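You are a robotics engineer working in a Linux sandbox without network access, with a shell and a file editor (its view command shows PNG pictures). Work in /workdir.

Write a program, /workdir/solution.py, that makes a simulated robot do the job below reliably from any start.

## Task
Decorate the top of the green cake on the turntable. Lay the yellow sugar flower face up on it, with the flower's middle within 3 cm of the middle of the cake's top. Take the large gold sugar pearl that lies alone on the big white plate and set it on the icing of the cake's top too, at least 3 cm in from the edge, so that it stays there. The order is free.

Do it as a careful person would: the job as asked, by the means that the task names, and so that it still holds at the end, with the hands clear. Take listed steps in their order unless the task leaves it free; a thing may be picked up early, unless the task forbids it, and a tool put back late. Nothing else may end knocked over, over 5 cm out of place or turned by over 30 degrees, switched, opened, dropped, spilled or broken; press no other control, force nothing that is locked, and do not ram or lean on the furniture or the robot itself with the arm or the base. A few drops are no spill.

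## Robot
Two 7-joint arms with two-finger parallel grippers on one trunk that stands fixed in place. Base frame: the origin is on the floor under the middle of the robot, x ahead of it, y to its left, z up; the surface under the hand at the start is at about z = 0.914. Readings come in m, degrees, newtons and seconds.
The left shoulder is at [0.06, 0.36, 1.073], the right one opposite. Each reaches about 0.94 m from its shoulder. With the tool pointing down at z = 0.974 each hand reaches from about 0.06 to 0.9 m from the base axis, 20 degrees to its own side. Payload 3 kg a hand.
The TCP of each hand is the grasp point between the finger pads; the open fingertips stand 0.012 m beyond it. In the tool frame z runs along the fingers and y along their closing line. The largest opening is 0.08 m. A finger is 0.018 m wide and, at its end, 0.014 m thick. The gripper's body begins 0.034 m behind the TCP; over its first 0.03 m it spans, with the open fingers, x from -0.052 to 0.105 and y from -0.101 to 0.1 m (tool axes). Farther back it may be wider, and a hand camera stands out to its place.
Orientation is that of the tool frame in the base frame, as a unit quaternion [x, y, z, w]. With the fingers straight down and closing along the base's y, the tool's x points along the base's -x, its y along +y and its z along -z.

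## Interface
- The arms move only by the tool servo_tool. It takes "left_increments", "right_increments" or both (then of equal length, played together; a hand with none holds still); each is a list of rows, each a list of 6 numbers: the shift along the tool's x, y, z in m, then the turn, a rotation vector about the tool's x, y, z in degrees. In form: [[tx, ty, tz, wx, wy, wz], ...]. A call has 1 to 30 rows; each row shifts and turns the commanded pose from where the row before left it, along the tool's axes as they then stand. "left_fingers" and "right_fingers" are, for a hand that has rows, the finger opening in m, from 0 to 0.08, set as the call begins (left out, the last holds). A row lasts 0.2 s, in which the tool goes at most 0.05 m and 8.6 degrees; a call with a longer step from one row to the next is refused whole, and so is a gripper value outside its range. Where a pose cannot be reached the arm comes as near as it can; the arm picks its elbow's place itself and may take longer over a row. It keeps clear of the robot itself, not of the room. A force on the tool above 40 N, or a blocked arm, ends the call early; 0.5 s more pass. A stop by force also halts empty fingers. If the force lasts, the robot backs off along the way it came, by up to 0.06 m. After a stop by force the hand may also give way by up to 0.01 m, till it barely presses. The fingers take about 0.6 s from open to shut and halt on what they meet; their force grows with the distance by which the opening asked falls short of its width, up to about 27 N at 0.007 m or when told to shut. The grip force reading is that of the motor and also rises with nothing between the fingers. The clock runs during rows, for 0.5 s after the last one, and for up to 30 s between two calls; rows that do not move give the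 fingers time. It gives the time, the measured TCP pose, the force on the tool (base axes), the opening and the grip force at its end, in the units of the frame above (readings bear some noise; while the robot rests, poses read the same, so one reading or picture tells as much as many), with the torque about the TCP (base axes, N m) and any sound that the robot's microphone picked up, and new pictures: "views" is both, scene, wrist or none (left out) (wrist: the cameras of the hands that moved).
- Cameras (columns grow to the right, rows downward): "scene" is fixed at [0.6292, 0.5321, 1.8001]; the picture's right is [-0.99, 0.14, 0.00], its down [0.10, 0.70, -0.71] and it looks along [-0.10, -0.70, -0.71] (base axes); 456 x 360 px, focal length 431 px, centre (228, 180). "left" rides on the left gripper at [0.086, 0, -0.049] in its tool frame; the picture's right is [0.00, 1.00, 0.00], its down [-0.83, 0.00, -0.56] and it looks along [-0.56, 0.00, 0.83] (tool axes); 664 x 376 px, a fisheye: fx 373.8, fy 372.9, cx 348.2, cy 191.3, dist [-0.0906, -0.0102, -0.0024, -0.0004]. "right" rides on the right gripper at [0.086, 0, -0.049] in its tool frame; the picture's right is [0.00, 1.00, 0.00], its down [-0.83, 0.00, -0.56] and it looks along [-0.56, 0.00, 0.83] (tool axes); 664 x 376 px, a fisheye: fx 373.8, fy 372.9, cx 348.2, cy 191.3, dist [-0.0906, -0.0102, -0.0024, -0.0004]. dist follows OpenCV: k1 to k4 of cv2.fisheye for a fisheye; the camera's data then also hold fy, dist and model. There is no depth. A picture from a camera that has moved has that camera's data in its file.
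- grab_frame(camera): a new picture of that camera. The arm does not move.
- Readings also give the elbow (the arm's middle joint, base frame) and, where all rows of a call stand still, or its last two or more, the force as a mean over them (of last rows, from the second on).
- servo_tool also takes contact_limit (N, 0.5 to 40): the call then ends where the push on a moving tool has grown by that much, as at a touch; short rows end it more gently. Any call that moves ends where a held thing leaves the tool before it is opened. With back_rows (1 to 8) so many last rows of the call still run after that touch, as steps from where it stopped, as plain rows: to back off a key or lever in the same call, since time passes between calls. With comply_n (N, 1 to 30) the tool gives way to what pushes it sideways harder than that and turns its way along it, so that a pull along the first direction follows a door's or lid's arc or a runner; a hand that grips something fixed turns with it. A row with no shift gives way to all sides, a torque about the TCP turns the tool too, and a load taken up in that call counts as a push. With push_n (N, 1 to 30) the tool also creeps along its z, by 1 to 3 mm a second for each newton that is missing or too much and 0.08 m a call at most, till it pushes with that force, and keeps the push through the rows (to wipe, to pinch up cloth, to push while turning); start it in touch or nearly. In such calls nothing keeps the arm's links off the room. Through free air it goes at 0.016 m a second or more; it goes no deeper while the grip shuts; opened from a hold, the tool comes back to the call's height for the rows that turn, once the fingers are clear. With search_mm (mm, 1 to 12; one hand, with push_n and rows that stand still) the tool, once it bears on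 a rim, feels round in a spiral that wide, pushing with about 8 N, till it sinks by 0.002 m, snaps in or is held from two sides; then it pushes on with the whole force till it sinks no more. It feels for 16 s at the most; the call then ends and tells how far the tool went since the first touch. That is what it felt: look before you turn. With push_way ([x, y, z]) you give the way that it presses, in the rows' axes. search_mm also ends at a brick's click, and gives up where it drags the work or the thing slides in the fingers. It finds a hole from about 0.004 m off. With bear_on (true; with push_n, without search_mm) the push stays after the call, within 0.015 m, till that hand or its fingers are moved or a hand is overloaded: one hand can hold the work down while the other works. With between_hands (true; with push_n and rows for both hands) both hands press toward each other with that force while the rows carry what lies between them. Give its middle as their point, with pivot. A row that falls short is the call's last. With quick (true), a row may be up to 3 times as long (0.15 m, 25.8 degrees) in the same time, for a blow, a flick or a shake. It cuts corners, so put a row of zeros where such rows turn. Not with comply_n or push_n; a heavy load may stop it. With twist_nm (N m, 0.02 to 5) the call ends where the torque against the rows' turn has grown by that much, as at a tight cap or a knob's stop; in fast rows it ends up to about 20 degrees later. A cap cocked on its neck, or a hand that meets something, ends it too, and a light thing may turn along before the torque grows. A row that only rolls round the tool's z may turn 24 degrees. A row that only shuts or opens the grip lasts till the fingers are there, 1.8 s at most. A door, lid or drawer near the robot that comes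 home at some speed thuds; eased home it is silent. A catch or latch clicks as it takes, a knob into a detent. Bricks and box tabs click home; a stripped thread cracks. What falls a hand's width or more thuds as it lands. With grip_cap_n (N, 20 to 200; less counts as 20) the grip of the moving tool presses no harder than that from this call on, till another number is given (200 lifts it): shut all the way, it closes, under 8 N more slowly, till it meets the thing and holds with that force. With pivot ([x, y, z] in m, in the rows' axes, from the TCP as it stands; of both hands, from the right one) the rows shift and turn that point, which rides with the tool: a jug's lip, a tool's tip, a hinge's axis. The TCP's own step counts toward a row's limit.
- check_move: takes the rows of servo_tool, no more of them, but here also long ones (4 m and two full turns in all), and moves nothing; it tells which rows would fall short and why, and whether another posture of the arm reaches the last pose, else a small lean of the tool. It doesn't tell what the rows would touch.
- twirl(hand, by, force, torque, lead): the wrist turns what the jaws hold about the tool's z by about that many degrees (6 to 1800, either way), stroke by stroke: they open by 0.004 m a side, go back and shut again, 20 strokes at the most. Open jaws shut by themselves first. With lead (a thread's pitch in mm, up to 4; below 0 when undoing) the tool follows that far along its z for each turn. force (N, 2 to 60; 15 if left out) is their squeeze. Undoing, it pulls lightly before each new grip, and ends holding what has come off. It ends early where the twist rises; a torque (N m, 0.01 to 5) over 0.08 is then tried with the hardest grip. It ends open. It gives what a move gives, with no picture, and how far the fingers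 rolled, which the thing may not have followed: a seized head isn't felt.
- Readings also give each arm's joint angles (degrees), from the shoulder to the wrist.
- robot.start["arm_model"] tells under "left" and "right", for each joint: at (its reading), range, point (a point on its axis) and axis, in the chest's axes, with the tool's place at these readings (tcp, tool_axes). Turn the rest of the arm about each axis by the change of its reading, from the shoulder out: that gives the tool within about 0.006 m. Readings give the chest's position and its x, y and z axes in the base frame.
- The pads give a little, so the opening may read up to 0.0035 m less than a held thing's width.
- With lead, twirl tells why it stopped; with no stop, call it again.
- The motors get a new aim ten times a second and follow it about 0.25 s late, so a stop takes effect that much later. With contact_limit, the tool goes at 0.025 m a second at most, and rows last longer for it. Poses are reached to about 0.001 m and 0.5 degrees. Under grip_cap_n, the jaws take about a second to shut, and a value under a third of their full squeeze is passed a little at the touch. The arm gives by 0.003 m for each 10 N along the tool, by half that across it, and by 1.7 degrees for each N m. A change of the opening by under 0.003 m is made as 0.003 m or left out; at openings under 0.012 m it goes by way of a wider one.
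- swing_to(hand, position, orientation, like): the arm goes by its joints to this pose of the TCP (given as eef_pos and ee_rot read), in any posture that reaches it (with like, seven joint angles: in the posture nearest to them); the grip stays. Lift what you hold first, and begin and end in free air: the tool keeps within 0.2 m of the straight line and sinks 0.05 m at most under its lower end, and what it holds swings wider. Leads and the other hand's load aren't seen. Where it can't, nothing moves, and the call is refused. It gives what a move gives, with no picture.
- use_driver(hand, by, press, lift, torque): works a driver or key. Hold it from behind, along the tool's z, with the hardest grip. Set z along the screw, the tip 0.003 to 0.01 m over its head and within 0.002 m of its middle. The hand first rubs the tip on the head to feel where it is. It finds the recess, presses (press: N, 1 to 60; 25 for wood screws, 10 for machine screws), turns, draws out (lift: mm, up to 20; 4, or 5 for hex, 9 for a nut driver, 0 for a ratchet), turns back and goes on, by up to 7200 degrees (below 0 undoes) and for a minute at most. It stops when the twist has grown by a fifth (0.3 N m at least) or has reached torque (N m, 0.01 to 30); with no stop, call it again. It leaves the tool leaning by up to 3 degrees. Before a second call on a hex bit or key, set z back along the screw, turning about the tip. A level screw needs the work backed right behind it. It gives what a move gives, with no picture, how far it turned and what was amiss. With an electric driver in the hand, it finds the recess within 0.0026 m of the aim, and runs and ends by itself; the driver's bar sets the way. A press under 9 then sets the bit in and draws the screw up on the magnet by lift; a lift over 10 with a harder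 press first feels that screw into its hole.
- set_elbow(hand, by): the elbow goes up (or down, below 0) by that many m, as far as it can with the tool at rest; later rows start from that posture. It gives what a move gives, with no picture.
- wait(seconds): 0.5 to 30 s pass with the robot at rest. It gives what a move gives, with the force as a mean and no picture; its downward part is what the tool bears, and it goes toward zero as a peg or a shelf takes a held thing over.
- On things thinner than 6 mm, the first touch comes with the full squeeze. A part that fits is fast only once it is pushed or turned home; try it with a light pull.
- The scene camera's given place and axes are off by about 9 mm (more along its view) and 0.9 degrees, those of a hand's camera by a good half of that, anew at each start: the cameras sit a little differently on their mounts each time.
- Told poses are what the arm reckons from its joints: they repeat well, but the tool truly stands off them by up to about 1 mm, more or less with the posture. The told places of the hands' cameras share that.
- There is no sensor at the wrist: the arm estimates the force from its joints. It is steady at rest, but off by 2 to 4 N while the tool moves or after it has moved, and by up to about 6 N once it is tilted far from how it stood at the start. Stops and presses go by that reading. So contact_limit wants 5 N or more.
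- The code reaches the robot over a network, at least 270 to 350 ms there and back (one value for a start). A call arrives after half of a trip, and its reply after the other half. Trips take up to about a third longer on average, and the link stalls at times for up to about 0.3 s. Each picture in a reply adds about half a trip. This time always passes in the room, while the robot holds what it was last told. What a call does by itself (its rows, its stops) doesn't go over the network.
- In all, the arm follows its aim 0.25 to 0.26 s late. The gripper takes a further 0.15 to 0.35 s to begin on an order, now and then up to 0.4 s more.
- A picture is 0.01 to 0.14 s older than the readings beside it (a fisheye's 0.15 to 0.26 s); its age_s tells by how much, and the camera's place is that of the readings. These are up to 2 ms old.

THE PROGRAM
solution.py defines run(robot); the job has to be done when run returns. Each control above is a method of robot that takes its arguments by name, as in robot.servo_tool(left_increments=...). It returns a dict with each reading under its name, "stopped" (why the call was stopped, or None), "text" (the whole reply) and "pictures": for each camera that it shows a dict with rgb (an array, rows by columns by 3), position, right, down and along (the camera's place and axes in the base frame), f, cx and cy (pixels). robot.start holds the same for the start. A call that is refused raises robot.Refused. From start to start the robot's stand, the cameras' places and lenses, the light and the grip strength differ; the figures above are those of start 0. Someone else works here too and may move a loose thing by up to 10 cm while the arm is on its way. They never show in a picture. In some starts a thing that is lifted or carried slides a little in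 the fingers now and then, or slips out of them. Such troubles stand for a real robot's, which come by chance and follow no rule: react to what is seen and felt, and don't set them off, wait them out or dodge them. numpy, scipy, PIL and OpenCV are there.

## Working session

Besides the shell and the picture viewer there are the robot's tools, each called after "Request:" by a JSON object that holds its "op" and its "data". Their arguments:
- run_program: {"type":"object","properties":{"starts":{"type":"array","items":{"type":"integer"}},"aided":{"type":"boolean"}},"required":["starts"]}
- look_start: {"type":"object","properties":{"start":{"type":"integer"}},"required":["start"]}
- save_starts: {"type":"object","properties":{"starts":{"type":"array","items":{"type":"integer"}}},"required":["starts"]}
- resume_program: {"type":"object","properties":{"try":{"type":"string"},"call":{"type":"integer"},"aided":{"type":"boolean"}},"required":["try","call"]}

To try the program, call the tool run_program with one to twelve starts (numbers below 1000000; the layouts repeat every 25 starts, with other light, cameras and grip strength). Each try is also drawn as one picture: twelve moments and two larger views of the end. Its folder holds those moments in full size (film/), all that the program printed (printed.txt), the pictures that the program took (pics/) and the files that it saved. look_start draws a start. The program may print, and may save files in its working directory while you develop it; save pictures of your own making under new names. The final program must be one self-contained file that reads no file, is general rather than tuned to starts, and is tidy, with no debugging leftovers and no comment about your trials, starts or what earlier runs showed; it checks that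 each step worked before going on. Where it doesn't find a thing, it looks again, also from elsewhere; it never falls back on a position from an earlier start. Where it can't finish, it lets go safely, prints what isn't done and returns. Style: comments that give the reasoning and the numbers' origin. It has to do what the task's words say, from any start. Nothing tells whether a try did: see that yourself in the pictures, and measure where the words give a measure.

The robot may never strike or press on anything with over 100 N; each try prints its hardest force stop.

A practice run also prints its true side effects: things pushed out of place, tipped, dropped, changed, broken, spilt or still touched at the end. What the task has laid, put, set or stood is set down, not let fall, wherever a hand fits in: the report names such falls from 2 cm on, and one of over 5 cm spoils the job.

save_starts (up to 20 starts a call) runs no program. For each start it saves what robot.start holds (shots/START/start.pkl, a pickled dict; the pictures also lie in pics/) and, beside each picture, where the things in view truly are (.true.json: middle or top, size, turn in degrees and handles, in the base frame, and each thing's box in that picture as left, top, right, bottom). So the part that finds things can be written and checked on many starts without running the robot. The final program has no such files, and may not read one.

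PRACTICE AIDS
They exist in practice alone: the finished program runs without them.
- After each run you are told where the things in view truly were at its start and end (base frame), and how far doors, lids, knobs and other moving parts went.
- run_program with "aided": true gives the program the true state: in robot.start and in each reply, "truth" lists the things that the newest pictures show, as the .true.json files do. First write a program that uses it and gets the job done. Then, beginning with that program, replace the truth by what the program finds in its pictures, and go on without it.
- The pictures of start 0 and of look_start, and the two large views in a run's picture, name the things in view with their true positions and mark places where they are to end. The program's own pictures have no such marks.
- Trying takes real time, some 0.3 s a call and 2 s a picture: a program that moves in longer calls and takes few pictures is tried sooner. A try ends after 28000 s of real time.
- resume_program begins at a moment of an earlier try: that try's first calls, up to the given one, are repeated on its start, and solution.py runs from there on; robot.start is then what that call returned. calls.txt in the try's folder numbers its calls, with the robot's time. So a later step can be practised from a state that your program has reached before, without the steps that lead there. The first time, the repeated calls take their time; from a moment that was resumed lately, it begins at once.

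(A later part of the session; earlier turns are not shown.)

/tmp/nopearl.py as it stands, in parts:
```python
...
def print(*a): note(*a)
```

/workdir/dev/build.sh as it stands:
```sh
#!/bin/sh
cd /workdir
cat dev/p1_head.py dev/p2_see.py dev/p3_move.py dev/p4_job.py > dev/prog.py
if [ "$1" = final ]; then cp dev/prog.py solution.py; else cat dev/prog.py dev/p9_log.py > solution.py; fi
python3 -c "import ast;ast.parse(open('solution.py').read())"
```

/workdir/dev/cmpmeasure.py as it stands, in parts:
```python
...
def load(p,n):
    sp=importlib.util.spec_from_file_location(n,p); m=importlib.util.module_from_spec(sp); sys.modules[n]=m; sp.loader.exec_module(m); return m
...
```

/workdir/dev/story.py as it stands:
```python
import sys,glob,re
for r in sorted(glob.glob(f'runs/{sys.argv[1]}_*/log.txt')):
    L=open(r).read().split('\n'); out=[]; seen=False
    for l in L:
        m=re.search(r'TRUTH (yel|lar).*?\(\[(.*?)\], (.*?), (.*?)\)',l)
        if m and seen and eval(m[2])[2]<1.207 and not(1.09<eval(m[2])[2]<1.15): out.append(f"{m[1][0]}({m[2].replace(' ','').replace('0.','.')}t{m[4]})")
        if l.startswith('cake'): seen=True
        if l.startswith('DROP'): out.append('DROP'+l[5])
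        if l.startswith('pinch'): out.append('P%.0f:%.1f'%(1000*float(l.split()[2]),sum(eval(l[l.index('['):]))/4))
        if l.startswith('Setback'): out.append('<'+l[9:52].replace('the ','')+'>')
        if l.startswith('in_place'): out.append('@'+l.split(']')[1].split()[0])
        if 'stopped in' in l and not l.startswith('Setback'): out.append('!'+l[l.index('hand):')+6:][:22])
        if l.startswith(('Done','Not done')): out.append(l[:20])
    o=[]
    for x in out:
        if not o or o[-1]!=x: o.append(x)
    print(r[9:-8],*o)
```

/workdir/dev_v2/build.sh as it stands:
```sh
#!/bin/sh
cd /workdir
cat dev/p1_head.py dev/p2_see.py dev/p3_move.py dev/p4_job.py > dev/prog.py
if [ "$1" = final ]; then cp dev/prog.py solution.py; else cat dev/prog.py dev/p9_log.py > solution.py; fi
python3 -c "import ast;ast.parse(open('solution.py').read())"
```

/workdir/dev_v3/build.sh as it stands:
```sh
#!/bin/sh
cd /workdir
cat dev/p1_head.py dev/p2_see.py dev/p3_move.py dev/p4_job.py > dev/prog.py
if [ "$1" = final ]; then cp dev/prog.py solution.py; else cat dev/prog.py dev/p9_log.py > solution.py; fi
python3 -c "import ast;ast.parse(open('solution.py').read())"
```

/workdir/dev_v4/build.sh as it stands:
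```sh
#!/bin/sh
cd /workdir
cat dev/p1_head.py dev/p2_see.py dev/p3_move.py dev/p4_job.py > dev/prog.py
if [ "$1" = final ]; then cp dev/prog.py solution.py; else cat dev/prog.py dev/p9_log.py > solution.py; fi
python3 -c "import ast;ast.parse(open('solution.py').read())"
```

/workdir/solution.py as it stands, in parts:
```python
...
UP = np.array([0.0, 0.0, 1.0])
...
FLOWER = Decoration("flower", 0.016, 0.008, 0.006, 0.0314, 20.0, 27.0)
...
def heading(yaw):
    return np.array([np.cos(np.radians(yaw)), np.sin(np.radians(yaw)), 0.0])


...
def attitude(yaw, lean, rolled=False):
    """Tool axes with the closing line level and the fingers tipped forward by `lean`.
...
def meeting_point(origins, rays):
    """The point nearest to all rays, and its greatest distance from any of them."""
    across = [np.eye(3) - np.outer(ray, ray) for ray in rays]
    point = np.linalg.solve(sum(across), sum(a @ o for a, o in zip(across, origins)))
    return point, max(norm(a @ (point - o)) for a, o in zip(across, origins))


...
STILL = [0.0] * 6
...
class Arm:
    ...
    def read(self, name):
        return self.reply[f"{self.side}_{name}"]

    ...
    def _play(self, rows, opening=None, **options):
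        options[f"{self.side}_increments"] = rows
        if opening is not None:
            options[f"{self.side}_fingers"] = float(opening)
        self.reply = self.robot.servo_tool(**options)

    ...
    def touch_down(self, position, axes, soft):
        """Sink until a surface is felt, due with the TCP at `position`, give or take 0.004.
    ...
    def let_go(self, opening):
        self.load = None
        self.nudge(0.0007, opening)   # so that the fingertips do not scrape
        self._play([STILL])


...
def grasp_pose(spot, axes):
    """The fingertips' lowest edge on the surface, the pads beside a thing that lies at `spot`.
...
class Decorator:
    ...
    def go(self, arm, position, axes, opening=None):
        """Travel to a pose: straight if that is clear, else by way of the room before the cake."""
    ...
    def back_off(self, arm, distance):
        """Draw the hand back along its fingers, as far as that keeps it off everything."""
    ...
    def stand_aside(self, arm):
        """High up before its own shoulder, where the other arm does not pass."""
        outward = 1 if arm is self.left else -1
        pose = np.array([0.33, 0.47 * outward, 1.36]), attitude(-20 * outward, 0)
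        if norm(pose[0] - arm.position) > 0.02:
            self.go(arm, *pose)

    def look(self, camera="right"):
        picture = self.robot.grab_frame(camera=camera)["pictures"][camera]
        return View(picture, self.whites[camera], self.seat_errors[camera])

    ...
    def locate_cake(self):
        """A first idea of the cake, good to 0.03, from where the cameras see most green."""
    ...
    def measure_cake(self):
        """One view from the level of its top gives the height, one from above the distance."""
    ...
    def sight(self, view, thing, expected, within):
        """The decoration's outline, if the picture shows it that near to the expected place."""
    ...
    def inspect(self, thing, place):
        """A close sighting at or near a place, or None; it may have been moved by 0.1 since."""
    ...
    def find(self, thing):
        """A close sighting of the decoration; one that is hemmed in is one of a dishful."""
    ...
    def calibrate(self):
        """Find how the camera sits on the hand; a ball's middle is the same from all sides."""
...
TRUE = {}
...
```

```bash
cd /workdir && python3 - <<'EOF'
import pickle,numpy as np
R=pickle.load(open('/tmp/R.pkl','rb'))
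for a in (0,0.1,0.15,0.25):
    sc=R[:,10]+a*(R[:,6]-R[:,7])
    print(a,[ (lab,np.sort(sc[m])[:3].round(2)) for lab,m in (('far',(R[:,0]==0)&(R[:,1]==0)&(R[:,2]>0.18)&(R[:,2]<0.23)),('near',(R[:,0]==0)&(R[:,1]==0)&(R[:,2]<0.16)),('cake',(R[:,0]==0)&(R[:,1]==1)))], 'down',np.sort(sc[R[:,0]==1])[-4:].round(2))
m=(R[:,0]==0)&(R[:,1]==1); sc=R[:,10]; i=np.argsort(sc[m])[:6]; print(R[m][i][:,2:].round(2))
EOF
```

```text
0 [('far', array([0.16, 0.18, 0.18])), ('near', array([0.15, 0.16, 0.17])), ('cake', array([0.08, 0.08, 0.08]))] down [0.1  0.1  0.11 0.11]
0.1 [('far', array([0.19, 0.2 , 0.21])), ('near', array([0.22, 0.22, 0.22])), ('cake', array([0.13, 0.14, 0.15]))] down [0.15 0.15 0.15 0.15]
0.15 [('far', array([0.2 , 0.22, 0.23])), ('near', array([0.24, 0.25, 0.26])), ('cake', array([0.16, 0.17, 0.18]))] down [0.16 0.17 0.17 0.18]
0.25 [('far', array([0.23, 0.24, 0.26])), ('near', array([0.3, 0.3, 0.3])), ('cake', array([0.22, 0.22, 0.24]))] down [0.2  0.21 0.21 0.23]
[[ 0.25  0.57 14.67  0.17 -0.11 -0.68  0.02  0.05  0.08  0.06  0.02]
 [ 0.25  0.56 14.76  0.17 -0.05 -0.62  0.02  0.07  0.08  0.06  0.02]
 [ 0.25  0.56 15.66  0.2  -0.08 -0.75  0.02  0.06  0.08  0.07  0.04]
 [ 0.25  0.57 15.48  0.15 -0.04 -0.59  0.02  0.08  0.1   0.08  0.04]
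 [ 0.26  0.56 16.18  0.16 -0.07 -0.61  0.03  0.07  0.1   0.08  0.04]
 [ 0.25  0.57 15.58  0.18 -0.07 -0.72  0.06  0.05  0.11  0.06  0.03]]
```

```bash
cd /workdir && python3 - <<'EOF'
import glob,numpy as np
for r in sorted(glob.glob('runs/0[12]*/log.txt')):
    if r[5:8] not in ('014','019','020','021'): continue
    o=[]
    for l in open(r):
        if l.startswith('pinch flower'):
            try: o.append('%.1f:%.1f'%(1000*float(l.split()[2]),np.mean(eval(l[l.index('['):]))))
            except Exception: o.append(l[13:50].strip())
    print(r[5:-8],*o[:14])
EOF
python3 dev/story.py 019 | cut -c1-420
```

```text
014_start0
014_start1
014_start12
014_start17
014_start18
014_start19
014_start2
014_start6
019_start1 31.2:1.1
019_start12 31.2:1.3
019_start17 31.2:1.2 31.2:0.1 30.2:4.1 31.2:0.1 30.2:1.0
019_start25 31.2:1.2
019_start26 31.2:1.0 31.2:0.8
019_start27 31.2:1.2 31.2:4.6
019_start28 31.2:1.1
019_start29 31.2:1.6
019_start30 31.2:0.9
019_start31 31.2:1.2
019_start32 31.2:1.4
019_start6 31.2:1.1
020_start2 31.4:1.7 31.4:0.8
020_start20 31.4:1.1 31.4:1.0
020_start23 31.4:1.3 31.4:0.7
021_start0 31.4:1.2 31.4:1.0
021_start10 31.4:1.1 31.4:0.6 31.4:0.1 30.4:0.1 29.4:1.0 31.4:0.4 31.4:0.3 30.4:4.7
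021_start3 31.4:1.1 31.4:0.6 31.4:3.6 31.4:1.0
021_start4 31.4:1.4 31.4:0.8 31.4:0.1 30.4:0.6 31.4:0.0 30.4:0.6
021_start5 31.4:1.1
021_start7 31.4:1.1
021_start8 31.4:1.1 31.4:0.5 31.4:3.2 31.4:0.2 30.4:16.1
021_start9 31.4:1.1 31.4:0.8 31.4:0.0 30.4:0.0 29.4:4.5 31.4:0.2 30.4:0.8 31.4:0.5 31.4:0.1 30.4:0.1 29.4:0.3 28.4:0.3 31.4:0.1 30.4:0.0
start1 y(.561,-.13,.918t0) <flower is no longer where it was.> P31:1.1 y(.773,-.146,1.201t0) @0.0109 P11:10.1 ! the held thing left t <a move was cut short (stopped in row 10 (ri> l(.574,-.093,.921t30) P11:10.9 l(.738,-.165,1.204t25) @0.0494 @0.0109 @0.0495 @0.0116 @0.05 Done: the flower and
start12 P31:1.3 y(.773,-.147,1.201t0) @0.011 P11:6.4 y(.773,-.147,1.201t0) l(.74,-.165,1.204t10) @0.049 @0.0113 @0.0484 @0.0115 @0.0486 Done: the flower and
start17 P31:1.2 <no surface was felt where it was due.> y(.823,-.097,1.192t2) y(.543,-.046,.918t0) P31:0.1 P30:4.1 <no surface was felt where it was due.> y(.778,-.096,1.193t0) y(.544,-.046,.918t0) P31:0.1 P30:1.0 y(.743,-.099,1.201t0) @0.0107 P11:12.6 y(.743,-.098,1.201t0) l(.706,-.116,1.204t5) @0.0509 @0.0101 @0.0508 @0.0106 @0.0513 Done: the flower and
start25 P31:1.2 y(.824,-.146,1.201t0) @0.0109 P11:5.2 l(.789,-.164,1.204t5) @0.0497 @0.0111 @0.0498 @0.011 @0.0497 Done: the flower and
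start26 P31:1.0 y(.471,-.111,.918t0) <flower is not between fingers.> P31:0.8 y(.773,-.146,1.201t0) @0.0122 P11:8.6 l(.738,-.164,1.204t4) @0.0509 @0.0123 @0.0509 @0.0124 @0.0509 Done: the flower and
start27 P31:1.2 <no surface was felt where it was due.> y(.822,-.095,1.191t3) y(.541,-.049,.918t0) P31:4.6 y(.75,-.097,1.201t0) @0.0121 P11:9.1 l(.714,-.111,1.204t6) @0.0488 @0.0123 @0.049 @0.0119 @0.0482 Done: the flower and
start28 y(.638,-.104,.918t0) <flower is no longer where it was.> P31:1.1 y(.823,-.147,1.201t0) @0.0123 P11:10.4 y(.823,-.146,1.201t0) l(.788,-.164,1.204t6) @0.0499 @0.0123 @0.0504 @0.0121 @0.0502 Done: the flower and
start29 P31:1.6 ! the held thing left t y(.773,-.146,1.201t0) @0.0125 P11:6.3 y(.773,-.146,1.201t0) l(.735,-.164,1.204t8) @0.0547 @0.013 @0.0548 @0.0134 @0.055 Done: the flower and
start30 P31:0.9 y(.772,-.196,1.201t0) @0.0125 P11:8.2 l(.738,-.215,1.204t6) @0.05 @0.0131 @0.0504 @0.0128 @0.0504 Done: the flower and
start31 P31:1.2 y(.823,-.145,1.201t0) @0.0133 P11:7.4 y(.823,-.146,1.201t0) l(.787,-.163,1.204t10) @0.0518 @0.0127 @0.0514 @0.0132 @0.052 Done: the flower and
start32 P31:1.4 y(.773,-.144,1.201t0) @0.0122 P11:8.2 l(.738,-.162,1.204t6) @0.0496 @0.0123 @0.05 @0.012 @0.0498 Done: the flower and
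start6 P31:1.1 y(.826,-.148,1.201t0) @0.0095 P11:11.0 y(.851,-.201,1.201t0) l(.791,-.165,1.204t4) @0.0485 @0.0577 @0.0488 @0.0574 <flower is no longer where it was.> @0.0574 <flower is no longer where it was.> @0.058 @0.0483 Not done: the flower
```

```bash
cd /workdir && sh dev/build.sh && cat > /tmp/exp4.py <<'EOF'

def _dec(self):
    self.locate_cake(); self.stand_aside(self.left); self.calibrate(); self.measure_cake()
    arm=self.right; res={}
    far=self.find(FLOWER); rng=np.random.default_rng()
    for k in range(12):
        kind='AFB'[k%3]
        far=self.inspect(FLOWER,far.place); spot=far.place-0.006*UP
        off=18 if kind=='F' else 0
        yaw=(far.petal_yaw-90-20+18-off)%36-18+20+36*rng.integers(-1,1)
        pos,axes=grasp_pose(spot,attitude(yaw,20))
        if kind!='B': arm._play([STILL]*4,0.08)
        self.go(arm,pos-0.04*axes[:,2],axes,0.052)
        y0=TRUE['yellow sugar flower']['yaw']
        arm.touch_down(pos,axes,False)
        arm._play([STILL],0.0299 if kind=='F' else 0.0314); g=[]
        for _ in range(4): arm._play([STILL]); g.append(arm.read('grasp_force'))
        res.setdefault(kind,[]).append('%d:%.1f:%.1f'%(round((yaw+90-y0+9)%36-9),arm.read('width')*1000,np.mean(g)))
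        arm.let_go(0.044); self.back_off(arm,0.06)
    for k,v in res.items(): print(k,*v)
    raise SystemExit
Decorator.decorate=_dec
_r3=run
def run(robot):
    try: _r3(robot)
    except SystemExit: pass
EOF
cat /tmp/exp4.py >> solution.py
```

```text
(no output)
```

Request:
{"op": "run_program", "data": {"starts": [2,8,10,17], "aided": true}}

```text
start 2: the program ran to its end; ended at 411 s after 304 calls; force stops 0; side effects: none; picture: runs/025_start2/film.png
truly, at the start (base frame, m): yellow sugar flower middle [0.54, -0.05, 0.918], turned -90.0 degrees; cake top top [0.835, -0.097, 1.197], turned -90.0 degrees; large gold pearl middle [0.51, 0.16, 0.927], turned -90.0 degrees
truly, at the end (base frame, m): yellow sugar flower middle [0.536, -0.035, 0.918], turned -89.0 degrees; cake top top [0.835, -0.097, 1.197], turned -90.0 degrees; large gold pearl middle [0.51, 0.16, 0.927], turned -90.0 degrees; small paint bowl middle [0.678, 0.079, 0.937], turned -90.0 degrees; side plate middle [0.51, 0.16, 0.924], turned -90.0 degrees; pink icing comb middle [0.63, -0.2, 0.915], turned -90.0 degrees; cake turntable middle [0.831, -0.105, 0.968], turned -90.0 degrees; turntable platter middle [0.831, -0.105, 1.037], turned to 0.0 degrees (shut 0.0, open 360.0); cake board middle [0.832, -0.099, 1.045], turned -90.0 degrees; wooden paint brush bristles middle [0.762, 0.18, 0.918], turned to 0.3 degrees (shut 0.0, open 55.0); green cake middle [0.835, -0.097, 1.122], turned -90.0 degrees; wide black brush bristles middle [0.62, 0.299, 0.92], turned to 0.4 degrees (shut 0.0, open 55.0); fine red brush bristles middle [0.652, 0.316, 0.917], turned to 0.3 degrees (shut 0.0, open 55.0); wooden paint brush middle [0.841, 0.214, 0.918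], turned -156.0 degrees; wide black brush middle [0.614, 0.388, 0.919], turned -86.0 degrees; white pearl dish middle [0.665, -0.44, 0.924], turned -90.0 degrees
truly, parts that move: wide black brush bristles turns from 0 (shut) to 55 (open) degrees: 0.4 at the start, 0.4 to 0.4 on the way, 0.4 at the end; turntable platter turns from 0 (shut) to 360 (open) degrees: 0 at the start, 0 to 0 on the way, 0 at the end; wooden paint brush bristles turns from 0 (shut) to 55 (open) degrees: 0.3 at the start, 0.3 to 0.3 on the way, 0.3 at the end; top tool cabinet drawer slides from 0 (shut) to 475 (open) mm: 0 at the start, 0 to 0 on the way, 0 at the end; fine red brush bristles turns from 0 (shut) to 55 (open) degrees: 0.3 at the start, 0.3 to 0.3 on the way, 0.3 at the end; third wall cupboard cupboard door turns from 0 (shut) to 94 (open) degrees: 0 at the start, 0 to 0 on the way, 0 at the end
A 0:31.3:1.3 0:31.3:1.3 0:31.7:0.8 0:31.3:0.8
F 18:30.2:0.6 17:30.2:1.1 18:30.1:0.9 18:30.2:0.6
B 0:31.5:1.1 0:31.7:0.8 0:31.3:1.2 0:31.5:0.9

start 8: the program ran to its end; ended at 414 s after 316 calls; force stops 1, the hardest at 40 N; side effects: none; picture: runs/025_start8/film.png
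truly, at the start (base frame, m): yellow sugar flower middle [0.49, -0.1, 0.918], turned -90.0 degrees; cake top top [0.785, -0.146, 1.197], turned -90.0 degrees
truly, at the end (base frame, m): yellow sugar flower middle [0.444, -0.134, 0.918], turned -86.0 degrees; cake top top [0.785, -0.146, 1.197], turned -90.0 degrees; pink icing comb middle [0.58, -0.25, 0.915], turned -90.0 degrees; side plate middle [0.46, 0.11, 0.924], turned -90.0 degrees; small paint bowl middle [0.628, 0.03, 0.937], turned -90.0 degrees; cake turntable middle [0.781, -0.155, 0.968], turned -90.0 degrees; turntable platter middle [0.781, -0.155, 1.037], turned to 0.0 degrees (shut 0.0, open 360.0); cake board middle [0.782, -0.149, 1.045], turned -90.0 degrees; green cake middle [0.785, -0.146, 1.122], turned -90.0 degrees; wooden paint brush bristles middle [0.712, 0.13, 0.918], turned to 0.3 degrees (shut 0.0, open 55.0); wide black brush bristles middle [0.57, 0.249, 0.92], turned to 0.4 degrees (shut 0.0, open 55.0); white pearl dish middle [0.615, -0.49, 0.924], turned -90.0 degrees
truly, parts that move: wide black brush bristles turns from 0 (shut) to 55 (open) degrees: 0.4 at the start, 0.4 to 0.4 on the way, 0.4 at the end; turntable platter turns from 0 (shut) to 360 (open) degrees: 0 at the start, 0 to 0 on the way, 0 at the end; wooden paint brush bristles turns from 0 (shut) to 55 (open) degrees: 0.3 at the start, 0.3 to 0.3 on the way, 0.3 at the end; fine red brush bristles turns from 0 (shut) to 55 (open) degrees: 0.3 at the start, 0.3 to 0.3 on the way, 0.3 at the end; top tool cabinet drawer slides from 0 (shut) to 475 (open) mm: 0 at the start, 0 to 0 on the way, 0 at the end; third wall cupboard cupboard door turns from 0 (shut) to 94 (open) degrees: 0 at the start,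 0 to 0 on the way, 0 at the end
A 0:30.9:0.1 0:30.4:3.5 0:31.5:1.5 0:30.7:3.7
F 18:30.4:0.8 17:29.9:0.8 18:27.3:15.4 18:30.2:0.9
B -1:31.7:0.6 -1:31.5:0.7 0:31.7:0.6 0:31.5:1.0

start 10: the program ran to its end; ended at 379 s after 280 calls; force stops 0; side effects: none; picture: runs/025_start10/film.png
truly, at the start (base frame, m): yellow sugar flower middle [0.54, -0.15, 0.918], turned -90.0 degrees; cake top top [0.835, -0.197, 1.197], turned -90.0 degrees; large gold pearl middle [0.51, 0.06, 0.927], turned -90.0 degrees
truly, at the end (base frame, m): yellow sugar flower middle [0.616, -0.182, 0.918], turned -78.0 degrees; cake top top [0.835, -0.197, 1.197], turned -90.0 degrees; pink icing comb middle [0.627, -0.276, 0.915], turned -97.0 degrees; small paint bowl middle [0.678, -0.021, 0.937], turned -90.0 degrees; turntable platter middle [0.831, -0.205, 1.037], turned to 0.0 degrees (shut 0.0, open 360.0); cake turntable middle [0.831, -0.205, 0.968], turned -90.0 degrees; cake board middle [0.832, -0.199, 1.045], turned -90.0 degrees; side plate middle [0.51, 0.06, 0.924], turned -90.0 degrees; green cake middle [0.835, -0.197, 1.122], turned -90.0 degrees; white pearl dish middle [0.665, -0.54, 0.924], turned -90.0 degrees; wooden paint brush middle [0.841, 0.114, 0.918], turned -156.0 degrees; wide black brush bristles middle [0.62, 0.199, 0.92], turned to 0.4 degrees (shut 0.0, open 55.0); fine red brush bristles middle [0.652, 0.216, 0.917], turned to 0.3 degrees (shut 0.0, open 55.0)
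truly, parts that move: wide black brush bristles turns from 0 (shut) to 55 (open) degrees: 0.4 at the start, 0.4 to 0.4 on the way, 0.4 at the end; turntable platter turns from 0 (shut) to 360 (open) degrees: 0 at the start, 0 to 0 on the way, 0 at the end; wooden paint brush bristles turns from 0 (shut) to 55 (open) degrees: 0.3 at the start, 0.3 to 0.3 on the way, 0.3 at the end; top tool cabinet drawer slides from 0 (shut) to 475 (open) mm: 0 at the start, 0 to 0 on the way, 0 at the end; fine red brush bristles turns from 0 (shut) to 55 (open) degrees: 0.3 at the start, 0.3 to 0.3 on the way, 0.3 at the end; third wall cupboard cupboard door turns from 0 (shut) to 94 (open) degrees: 0 at the start, 0 to 0 on the way, 0 at the end
A 0:31.0:0.1 1:31.4:1.0 1:31.3:0.5 -1:31.2:0.5
F 18:30.2:0.4 18:30.2:0.8 19:30.1:0.3 17:30.0:0.1
B 0:31.4:0.7 1:31.6:0.8 0:31.3:0.5 1:31.2:0.8

start 17: the program ran to its end; ended at 412 s after 316 calls; force stops 0; side effects: none; picture: runs/025_start17/film.png
truly, at the start (base frame, m): yellow sugar flower middle [0.54, -0.05, 0.918], turned -90.0 degrees; cake top top [0.835, -0.097, 1.197], turned -90.0 degrees; large gold pearl middle [0.51, 0.16, 0.927], turned -90.0 degrees
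truly, at the end (base frame, m): yellow sugar flower middle [0.615, -0.074, 0.918], turned -90.0 degrees; cake top top [0.835, -0.097, 1.197], turned -90.0 degrees; pink icing comb middle [0.63, -0.2, 0.915], turned -90.0 degrees; small paint bowl middle [0.678, 0.079, 0.937], turned -90.0 degrees; cake turntable middle [0.831, -0.105, 0.968], turned -90.0 degrees; turntable platter middle [0.831, -0.105, 1.037], turned to 0.0 degrees (shut 0.0, open 360.0); cake board middle [0.832, -0.099, 1.045], turned -90.0 degrees; side plate middle [0.51, 0.16, 0.924], turned -90.0 degrees; green cake middle [0.835, -0.097, 1.122], turned -90.0 degrees; white pearl dish middle [0.665, -0.44, 0.924], turned -90.0 degrees; wide black brush bristles middle [0.62, 0.299, 0.92], turned to 0.4 degrees (shut 0.0, open 55.0); wooden paint brush middle [0.841, 0.214, 0.918], turned -156.0 degrees; small gold pearl middle [0.687, -0.441, 0.922], turned -90.0 degrees; small gold pearl middle [0.681, -0.447, 0.922], turned -90.0 degrees; small gold pearl middle [0.695, -0.445, 0.922], turned -90.0 degrees; small gold pearl middle [0.688, -0.451, 0.922], turned -90.0 degrees
truly, parts that move: wide black brush bristles turns from 0 (shut) to 55 (open) degrees: 0.4 at the start, 0.4 to 0.4 on the way, 0.4 at the end; wooden paint brush bristles turns from 0 (shut) to 55 (open) degrees: 0.3 at the start, 0.3 to 0.3 on the way, 0.3 at the end; turntable platter turns from 0 (shut) to 360 (open) degrees: 0 at the start, 0 to 0 on the way, 0 at the end; fine red brush bristles turns from 0 (shut) to 55 (open) degrees: 0.3 at the start, 0.3 to 0.3 on the way, 0.3 at the end; top tool cabinet drawer slides from 0 (shut) to 475 (open) mm: 0 at the start, 0 to 0 on the way, 0 at the end; third wall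 cupboard cupboard door turns from 0 (shut) to 94 (open) degrees: 0 at the start, 0 to 0 on the way, 0 at the end
A 0:30.9:0.1 0:30.9:0.1 0:30.9:0.1 -1:31.6:0.1
F 18:29.9:0.1 18:29.9:0.0 17:29.9:0.1 17:29.6:0.1
B 0:30.9:0.1 0:30.9:0.1 0:32.0:0.1 0:30.9:0.2
```

```bash
cd /workdir && for s in 17 10 8; do echo == $s; grep -E "TRUTH yel|^touch|^seat|stopped" runs/025_start$s/log.txt | cut -c1-110 | sed 's/   TRUTH yellow sugar flower//'; done
```

```text
== 17
 ([0.54, -0.05, 0.918], -90.0, 0)
seat [-2.0012  0.4166 12.9895] [-0.1194  0.0688  0.1398] [0.5102 0.1592 0.9266] 0.0001300176646979453
touch 0.1 [1.1, 1.0, 1.0, 0.8, 0.7, 0.7, 1.8, 3.2]
 ([0.612, -0.067, 0.918], -89.0, 0)
touch 0.1 [-1.1, -1.1, -1.0, -1.0, -1.1, -0.6, -0.1, 1.6]
touch 0.0 [-0.3, -0.3, 0.2, -0.8, -0.8, -0.8, -0.3, 0.9, 1.9]
 ([0.613, -0.068, 0.918], -89.0, 0)
touch 0.2 [0.8, 0.3, 0.9, 0.9, 0.8, 0.7, 0.6, 0.8, 3.0]
touch 0.1 [-0.7, -0.8, -0.7, 0.0, 0.0, -0.3, -0.3, 2.0]
 ([0.614, -0.07, 0.918], -88.0, 0)
touch 0.3 [1.4, 1.4, 1.9, 1.6, 2.6, 2.6, 1.7, 2.7, 4.3]
 ([0.614, -0.071, 0.918], -89.0, 0)
touch 0.1 [0.6, 0.6, 0.5, 0.7, 0.5, 0.6, 1.4, 3.0]
touch -0.1 [-0.6, -0.7, -1.1, -0.7, -0.2, -0.1, -0.1, 1.8]
 ([0.614, -0.072, 0.918], -89.0, 0)
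touch 0.0 [-1.2, -0.4, 0.1, -0.3, -0.3, -0.4, 0.4, 1.4, 1.7]
touch 0.1 [0.5, -0.1, 0.3, -0.2, -0.2, 0.0, 0.5, 2.5]
 ([0.615, -0.073, 0.918], -89.0, 0)
touch 0.2 [-0.2, -0.6, -0.3, -0.3, -0.4, -0.5, -0.2, 0.0, 2.3]
 ([0.615, -0.073, 0.918], -90.0, 0)
touch -0.1 [0.2, -0.4, -0.7, -0.5, -0.2, -0.2, -0.1, -0.5, 1.1, 1.5, 3.7]
== 10
 ([0.54, -0.15, 0.918], -90.0, 0)
seat [4.2023 2.1462 1.991 ] [-0.498   0.2006 -0.4146] [0.5098 0.0615 0.9269] 0.00021511657786443198
touch 0.5 [1.4, 1.5, 1.6, 1.4, 2.0, 2.1, 3.1, 3.7]
 ([0.614, -0.196, 0.918], -84.0, 0)
touch 2.2 [1.4, 1.3, 1.1, 1.8, 3.7]
 ([0.615, -0.195, 0.918], -85.0, 0)
touch 2.2 [0.4, 1.2, 1.6, 2.0, 2.1, 3.8]
 ([0.616, -0.193, 0.918], -85.0, 0)
touch 2.3 [2.0, 1.6, 1.5, 1.4, 2.3, 2.3, 5.1]
 ([0.616, -0.192, 0.918], -85.0, 0)
touch 2.4 [1.0, 1.0, 1.1, 1.5, 3.1]
 ([0.616, -0.191, 0.918], -85.0, 0)
touch 2.3 [1.0, 1.0, 1.2, 1.8, 3.8]
 ([0.616, -0.19, 0.918], -85.0, 0)
touch 2.4 [1.0, 1.0, 1.9, 2.2, 2.4, 2.8, 4.8]
 ([0.616, -0.189, 0.918], -85.0, 0)
touch 2.1 [1.5, 0.5, 1.5, 1.4, 3.0, 4.3]
 ([0.616, -0.189, 0.918], -84.0, 0)
touch 2.3 [2.3, 2.5, 2.7, 3.0, 4.7]
 ([0.616, -0.187, 0.918], -83.0, 0)
touch 2.4 [1.3, 1.3, 1.6, 1.2, 1.3, 3.2]
 ([0.616, -0.186, 0.918], -78.0, 0)
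touch 2.3 [0.6, 0.7, 0.9, 2.4, 3.9]
 ([0.616, -0.184, 0.918], -79.0, 0)
touch 2.0 [1.9, 1.9, 1.5, 2.7, 4.7]
== 8
 ([0.49, -0.1, 0.918], -90.0, 0)
seat [-3.2764  4.815  -1.0008] [ 0.0005 -0.0375  0.1422] [0.4616 0.1095 0.9282] 0.0002626421700853851
touch 0.1 [0.4, 0.4, 1.0, 1.3, 1.0, 1.0, 1.0, 1.5, 4.2]
 ([0.437, -0.141, 0.918], -86.0, 0)
touch 0.1 [0.6, 0.2, 0.1, -0.5, 0.7, 0.5, 0.6, 1.6, 2.1, 6.2]
 ([0.437, -0.142, 0.918], -86.0, 0)
touch 0.2 [1.2, 1.7, 1.6, 0.3, 0.5, 0.5, 0.5, 2.2, 4.4]
 ([0.438, -0.14, 0.918], -86.0, 0)
touch 0.2 [1.3, 1.4, 1.5, 1.5, 1.3, 2.2, 3.6]
 ([0.439, -0.14, 0.918], -86.0, 0)
touch 0.1 [0.9, 0.1, 0.8, 0.9, 1.6, 1.5, 1.1, 1.1, 4.0]
 ([0.439, -0.141, 0.918], -86.0, 0)
touch 0.2 [1.6, 2.0, 1.6, 1.6, 0.5, 1.3, 1.6, 1.5, 3.8]
 ([0.44, -0.14, 0.918], -86.0, 0)
touch 0.3 [1.1, 0.2, 0.9, 0.8, 1.5, 0.4, 1.8, 2.5, 6.3]
 ([0.441, -0.138, 0.918], -86.0, 0)
touch 0.3 [1.7, 1.8, 0.8, 0.9, 1.6, 0.9, 1.5, 1.5, 3.8]
 ([0.442, -0.139, 0.918], -86.0, 0)
touch 0.0 [2.7, 2.3, 3.1, 3.1, 2.8, 2.4, 2.4, 2.0, 3.5, 5.9]
   .245 r t=317.3 [0.4441, -0.1391, 0.9286] F=[-0.6, -0.6, 1.1] w=0.0437 g=0.1 0.044 ['stops so far: 1, the ha
 ([0.442, -0.138, 0.918], -86.0, 0)
touch 0.2 [1.7, 1.9, 2.2, 1.5, 1.4, 1.2, 0.8, 3.1, 3.4]
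 ([0.442, -0.136, 0.918], -86.0, 0)
touch 0.3 [1.2, 1.1, 1.8, 1.9, 1.9, 1.9, 2.0, 4.6]
 ([0.443, -0.137, 0.918], -86.0, 0)
touch 0.0 [2.3, 1.7, 1.8, 0.3, 0.6, 1.9, 3.3, 4.5]
```

```bash
cd /workdir && for s in 17 2; do echo == $s; awk '/TRUTH yel/{t=$0} / 0.0314 | 0.0299 /{print $4,$5,$6,$7,$8,$9,$10,$11,$12, substr(t,30)}' runs/025_start$s/log.txt; done; sed -n '/^touch/,$p' runs/025_start17/log.txt | sed -n '14,44p' | cut -c1-130
```

```text
== 17
[0.5404, -0.0514, 0.9284] F=[-0.3, 0.8, 0.4] w=0.0309 g=0.4 0.0314 ([0.54, -0.05, 0.918], -90.0, 0)
[0.6132, -0.0672, 0.9291] F=[0.0, 1.7, -0.5] w=0.0299 g=0.1 0.0299 ([0.612, -0.067, 0.918], -89.0, 0)
[0.6125, -0.0685, 0.9284] F=[0.0, 0.4, -0.6] w=0.0309 g=0.0 0.0314 ([0.612, -0.067, 0.918], -89.0, 0)
[0.613, -0.068, 0.9286] F=[-0.2, 2.4, 1.0] w=0.0309 g=0.0 0.0314 ([0.613, -0.068, 0.918], -89.0, 0)
[0.6137, -0.0696, 0.9285] F=[-0.5, 0.5, 0.2] w=0.0299 g=0.0 0.0299 ([0.613, -0.068, 0.918], -89.0, 0)
[0.6145, -0.0706, 0.9287] F=[-0.2, 1.7, 2.1] w=0.0309 g=0.0 0.0314 ([0.614, -0.07, 0.918], -88.0, 0)
[0.6144, -0.0708, 0.9285] F=[-0.7, 1.9, 0.3] w=0.0309 g=0.0 0.0314 ([0.614, -0.071, 0.918], -89.0, 0)
[0.6147, -0.0718, 0.9283] F=[0.7, 1.1, 0.5] w=0.0299 g=0.1 0.0299 ([0.614, -0.071, 0.918], -89.0, 0)
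[0.6144, -0.0726, 0.9284] F=[-1.7, 2.5, 1.9] w=0.032 g=0.1 0.0314 ([0.614, -0.072, 0.918], -89.0, 0)
[0.6147, -0.0733, 0.9285] F=[-0.4, 1.8, -0.2] w=0.0316 g=0.0 0.0314 ([0.614, -0.072, 0.918], -89.0, 0)
[0.6149, -0.0735, 0.9286] F=[-0.5, 1.3, -0.4] w=0.0296 g=0.0 0.0299 ([0.615, -0.073, 0.918], -89.0, 0)
[0.6156, -0.074, 0.9283] F=[-1.7, 2.4, 1.8] w=0.0309 g=0.2 0.0314 ([0.615, -0.073, 0.918], -90.0, 0)
== 2
[0.5408, -0.0483, 0.929] F=[0.6, -0.3, -1.3] w=0.0313 g=1.1 0.0314 ([0.54, -0.05, 0.918], -90.0, 0)
[0.54, -0.0474, 0.9292] F=[-1.2, 2.5, -0.5] w=0.0302 g=1.4 0.0299 ([0.539, -0.049, 0.918], -90.0, 0)
[0.54, -0.0456, 0.9287] F=[0.1, 1.2, 0.1] w=0.0315 g=0.9 0.0314 ([0.539, -0.047, 0.918], -90.0, 0)
[0.5395, -0.0429, 0.9287] F=[-0.1, -0.1, -0.9] w=0.0313 g=1.4 0.0314 ([0.539, -0.045, 0.918], -90.0, 0)
[0.5385, -0.0419, 0.929] F=[-0.8, 0.2, 0.6] w=0.0302 g=0.5 0.0299 ([0.538, -0.044, 0.918], -90.0, 0)
[0.5391, -0.0395, 0.9291] F=[-1.0, 0.0, 0.6] w=0.0317 g=0.9 0.0314 ([0.539, -0.041, 0.918], -90.0, 0)
[0.5396, -0.0368, 0.9288] F=[0.0, -1.6, -2.7] w=0.0317 g=0.6 0.0314 ([0.538, -0.039, 0.918], -89.0, 0)
[0.5386, -0.0373, 0.9288] F=[-0.3, -0.9, -0.3] w=0.0301 g=0.7 0.0299 ([0.538, -0.038, 0.918], -90.0, 0)
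[0.5383, -0.0369, 0.929] F=[-0.4, -0.3, -2.1] w=0.0313 g=0.5 0.0314 ([0.538, -0.038, 0.918], -90.0, 0)
[0.5385, -0.0356, 0.929] F=[-1.6, -0.6, -1.1] w=0.0313 g=0.5 0.0314 ([0.537, -0.038, 0.918], -90.0, 0)
[0.5366, -0.0353, 0.929] F=[-0.8, 1.2, -2.3] w=0.0302 g=0.2 0.0299 ([0.537, -0.035, 0.918], -90.0, 0)
[0.537, -0.0348, 0.9291] F=[-0.8, -0.5, -1.8] w=0.0315 g=0.6 0.0314 ([0.537, -0.036, 0.918], -90.0, 0)
   .59 r t=70.8 [0.5903, -0.0808, 1.0372] F=[-0.5, 0.3, 0.1] w=0.0439 g=0.1   
   pic 12 right
   .61 r t=73.5 [0.5899, -0.0805, 1.0371] F=[-0.6, -0.6, 0.5] w=0.0799 g=0.0 0.08  
   .62 r t=75.1 [0.5991, -0.0721, 0.966] F=[0.5, 2.3, 1.2] w=0.052 g=0.1 0.052  
   .63 r t=77.8 [0.6133, -0.0671, 0.9337] F=[-1.0, 1.3, -0.6] w=0.052 g=0.0   [ 32  17  -4 125  -6  18  15]
   .64 r t=79.0 [0.6133, -0.0672, 0.9326] F=[-0.5, 1.2, -1.1] w=0.052 g=0.2   
   .65 r t=80.2 [0.6133, -0.0672, 0.9327] F=[-0.5, 1.2, -1.1] w=0.052 g=0.0   
   .66 r t=81.5 [0.6133, -0.0674, 0.9317] F=[-0.2, 1.5, -1.0] w=0.052 g=0.0   
   .67 r t=82.7 [0.6135, -0.0671, 0.9306] F=[-0.8, 1.5, -1.0] w=0.052 g=0.0   
   .68 r t=84.0 [0.6134, -0.0671, 0.9307] F=[-0.8, 1.6, -1.1] w=0.052 g=0.0   
   .69 r t=85.2 [0.6133, -0.0672, 0.9295] F=[-0.2, 1.8, -0.6] w=0.052 g=0.1   
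   .70 r t=86.5 [0.6133, -0.0672, 0.9288] F=[-0.6, 2.0, -0.1] w=0.052 g=0.1   
   .71 r t=87.8 [0.6133, -0.0671, 0.9285] F=[-0.9, 2.0, 1.6] w=0.052 g=0.0   
touch 0.1 [-1.1, -1.1, -1.0, -1.0, -1.1, -0.6, -0.1, 1.6]
   .72 r t=89.0 [0.6132, -0.0672, 0.9285] F=[-0.9, 2.0, 0.4] w=0.052 g=0.0   
   .73 r t=91.1 [0.6132, -0.0672, 0.9291] F=[0.0, 1.7, -0.5] w=0.0299 g=0.1 0.0299  
   .74 r t=92.2 [0.6132, -0.0672, 0.9292] F=[0.0, 1.7, -0.5] w=0.0299 g=0.1   
   .75 r t=93.3 [0.6132, -0.0672, 0.9292] F=[0.0, 1.7, -0.6] w=0.0299 g=0.0   
   .76 r t=94.3 [0.6132, -0.0672, 0.9292] F=[0.0, 1.7, -0.6] w=0.0299 g=0.1   
   .77 r t=95.3 [0.6132, -0.0671, 0.9292] F=[0.0, 1.7, -0.6] w=0.0299 g=0.0   
   .78 r t=97.1 [0.6132, -0.0672, 0.9292] F=[0.1, 1.7, -0.5] w=0.0439 g=0.1 0.044  
   .79 r t=98.1 [0.6132, -0.0672, 0.9292] F=[0.1, 1.7, -0.5] w=0.0439 g=0.1   
   .80 r t=100.2 [0.5941, -0.0743, 0.9863] F=[-1.8, 1.9, -0.2] w=0.0439 g=0.1   [ 32   9  -4 128  -6  24  14]
   .82 r t=102.2 [0.5897, -0.0795, 1.0359] F=[-0.9, 0.4, -0.2] w=0.0439 g=0.3   
   pic 13 right
   .84 r t=104.4 [0.6014, -0.0766, 0.9665] F=[-1.7, 0.4, -0.3] w=0.052 g=0.1 0.052  
   .85 r t=107.0 [0.6119, -0.0689, 0.9338] F=[1.0, 0.4, 0.0] w=0.052 g=0.1   [ 27  17   1 125   7  18 -15]
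   .86 r t=108.2 [0.6118, -0.0688, 0.933] F=[1.0, 1.0, -0.3] w=0.052 g=0.1   
   .87 r t=109.5 [0.6117, -0.0688, 0.933] F=[1.0, 0.9, -0.3] w=0.052 g=0.1   
   .88 r t=110.8 [0.6118, -0.0687, 0.9318] F=[1.0, 0.9, 0.2] w=0.052 g=0.1   
   .89 r t=112.0 [0.6128, -0.0683, 0.9307] F=[0.7, 0.8, -0.8] w=0.052 g=0.0   
```

```bash
cd /workdir && for r in runs/*_start17; do echo "== $r"; [ -f $r/log.txt ] && grep -E " 0\.0(29|30|31|32)[0-9]* *(\[|$)" $r/log.txt | awk '{print $4 $5 $6, $10,$11,$12}' | head -8 | tr '\n' ';'; echo; done; python3 - <<'EOF'
import pickle
for n in (2,17,8,10):
    s=pickle.load(open(f'shots/{n}/start.pkl','rb')); print(n,s['left_width'],s['right_width'])
import json,glob
for n in (2,17,8,10,5):
    for f in glob.glob(f'shots/{n}/**/*.true.json',recursive=True):
        j=json.load(open(f)); j=j if isinstance(j,list) else j.get('things',j)
        for t in j:
            if 'flower' in t['name']: print(n,t.get('size'))
        
EOF
```

```text
== runs/008_start17

== runs/009_start17

== runs/010_start17

== runs/011_start17

== runs/012_start17

== runs/013_start17

== runs/014_start17
[0.5409,-0.0505,0.9287] w=0.0313 g=0.8 0.0312;[0.5417,-0.0498,0.9286] w=0.0303 g=4.2 0.031049999999999998;
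== runs/019_start17
[0.5414,-0.0497,0.9285] w=0.0313 g=1.9 0.0312;[1.1,1.3,1.2,   ;[0.5439,-0.0463,0.9286] w=0.0316 g=0.0 0.0312;[0.1,0.0,0.1,   ;[0.5439,-0.0462,0.9287] w=0.0292 g=4.3 0.030199999999999998;[4.2,4.4,4.3,   ;[0.5445,-0.0475,0.9285] w=0.0313 g=0.0 0.0312;[0.0,0.1,0.1,   ;
== runs/025_start17
[0.5404,-0.0514,0.9284] w=0.0309 g=0.4 0.0314;[0.6132,-0.0672,0.9291] w=0.0299 g=0.1 0.0299;[0.6125,-0.0685,0.9284] w=0.0309 g=0.0 0.0314;[0.613,-0.068,0.9286] w=0.0309 g=0.0 0.0314;[0.6137,-0.0696,0.9285] w=0.0299 g=0.0 0.0299;[0.6145,-0.0706,0.9287] w=0.0309 g=0.0 0.0314;[0.6144,-0.0708,0.9285] w=0.0309 g=0.0 0.0314;[0.6147,-0.0718,0.9283] w=0.0299 g=0.1 0.0299;
2 0.0799 0.0799
17 0.0799 0.0799
8 0.0801 0.0801
10 0.08 0.08
2 [0.032, 0.03, 0.008]
2 [0.032, 0.03, 0.008]
2 [0.032, 0.03, 0.008]
17 [0.032, 0.03, 0.008]
17 [0.032, 0.03, 0.008]
17 [0.032, 0.03, 0.008]
8 [0.032, 0.03, 0.008]
8 [0.032, 0.03, 0.008]
8 [0.032, 0.03, 0.008]
10 [0.032, 0.03, 0.008]
10 [0.032, 0.03, 0.008]
10 [0.032, 0.03, 0.008]
5 [0.032, 0.03, 0.008]
5 [0.032, 0.03, 0.008]
5 [0.032, 0.03, 0.008]
```

```bash
cd /workdir && sh dev/build.sh && cat > /tmp/exp5.py <<'EOF'

def _dec(self):
    self.locate_cake(); self.stand_aside(self.left); self.calibrate(); self.measure_cake()
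    arm=self.right; res={}
    far=self.find(FLOWER)
    for off,d in [(0,0)]+[(o,d) for o in (0,18) for d in (-4,-2,0,2,4,6,8)]:
        far=self.inspect(FLOWER,far.place)
        yaw=(far.petal_yaw-90-10+18-off)%36-18+10
        spot=far.place-0.006*UP
        pos,axes=grasp_pose(spot,attitude(yaw,20))
        self.go(arm,pos-0.04*axes[:,2],axes,0.052)
        v=self.look(); near=self.sight(v,FLOWER,far.place,0.012)
        if near is None: continue
        place,miss=meeting_point([far.view.origin,v.origin],[far.ray,near.ray])
        pos,axes=grasp_pose(place-0.006*UP-d/1000*heading(yaw),axes)
        arm.touch_down(pos,axes,False); out=[]
        for k in range(3):
            o=(0.0299 if off else 0.0314)-0.001*k
            if k: arm._play([STILL]*2,0.045)
            arm._play([STILL],o); g=[]
            for _ in range(4): arm._play([STILL]); g.append(arm.read('grasp_force'))
            out.append('%.1f:%.1f'%(arm.read('width')*1000,np.mean(g)))
            if np.mean(g)>0.45: break
        res.setdefault(off,[]).append(f'{d}['+' '.join(out)+']')
        arm.let_go(0.044); self.back_off(arm,0.06)
    for k,v in res.items(): print(k,*v)
    raise SystemExit
Decorator.decorate=_dec
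_r3=run
def run(robot):
    try: _r3(robot)
    except SystemExit: pass
EOF
cat /tmp/exp5.py >> solution.py
```

```text
(no output)
```

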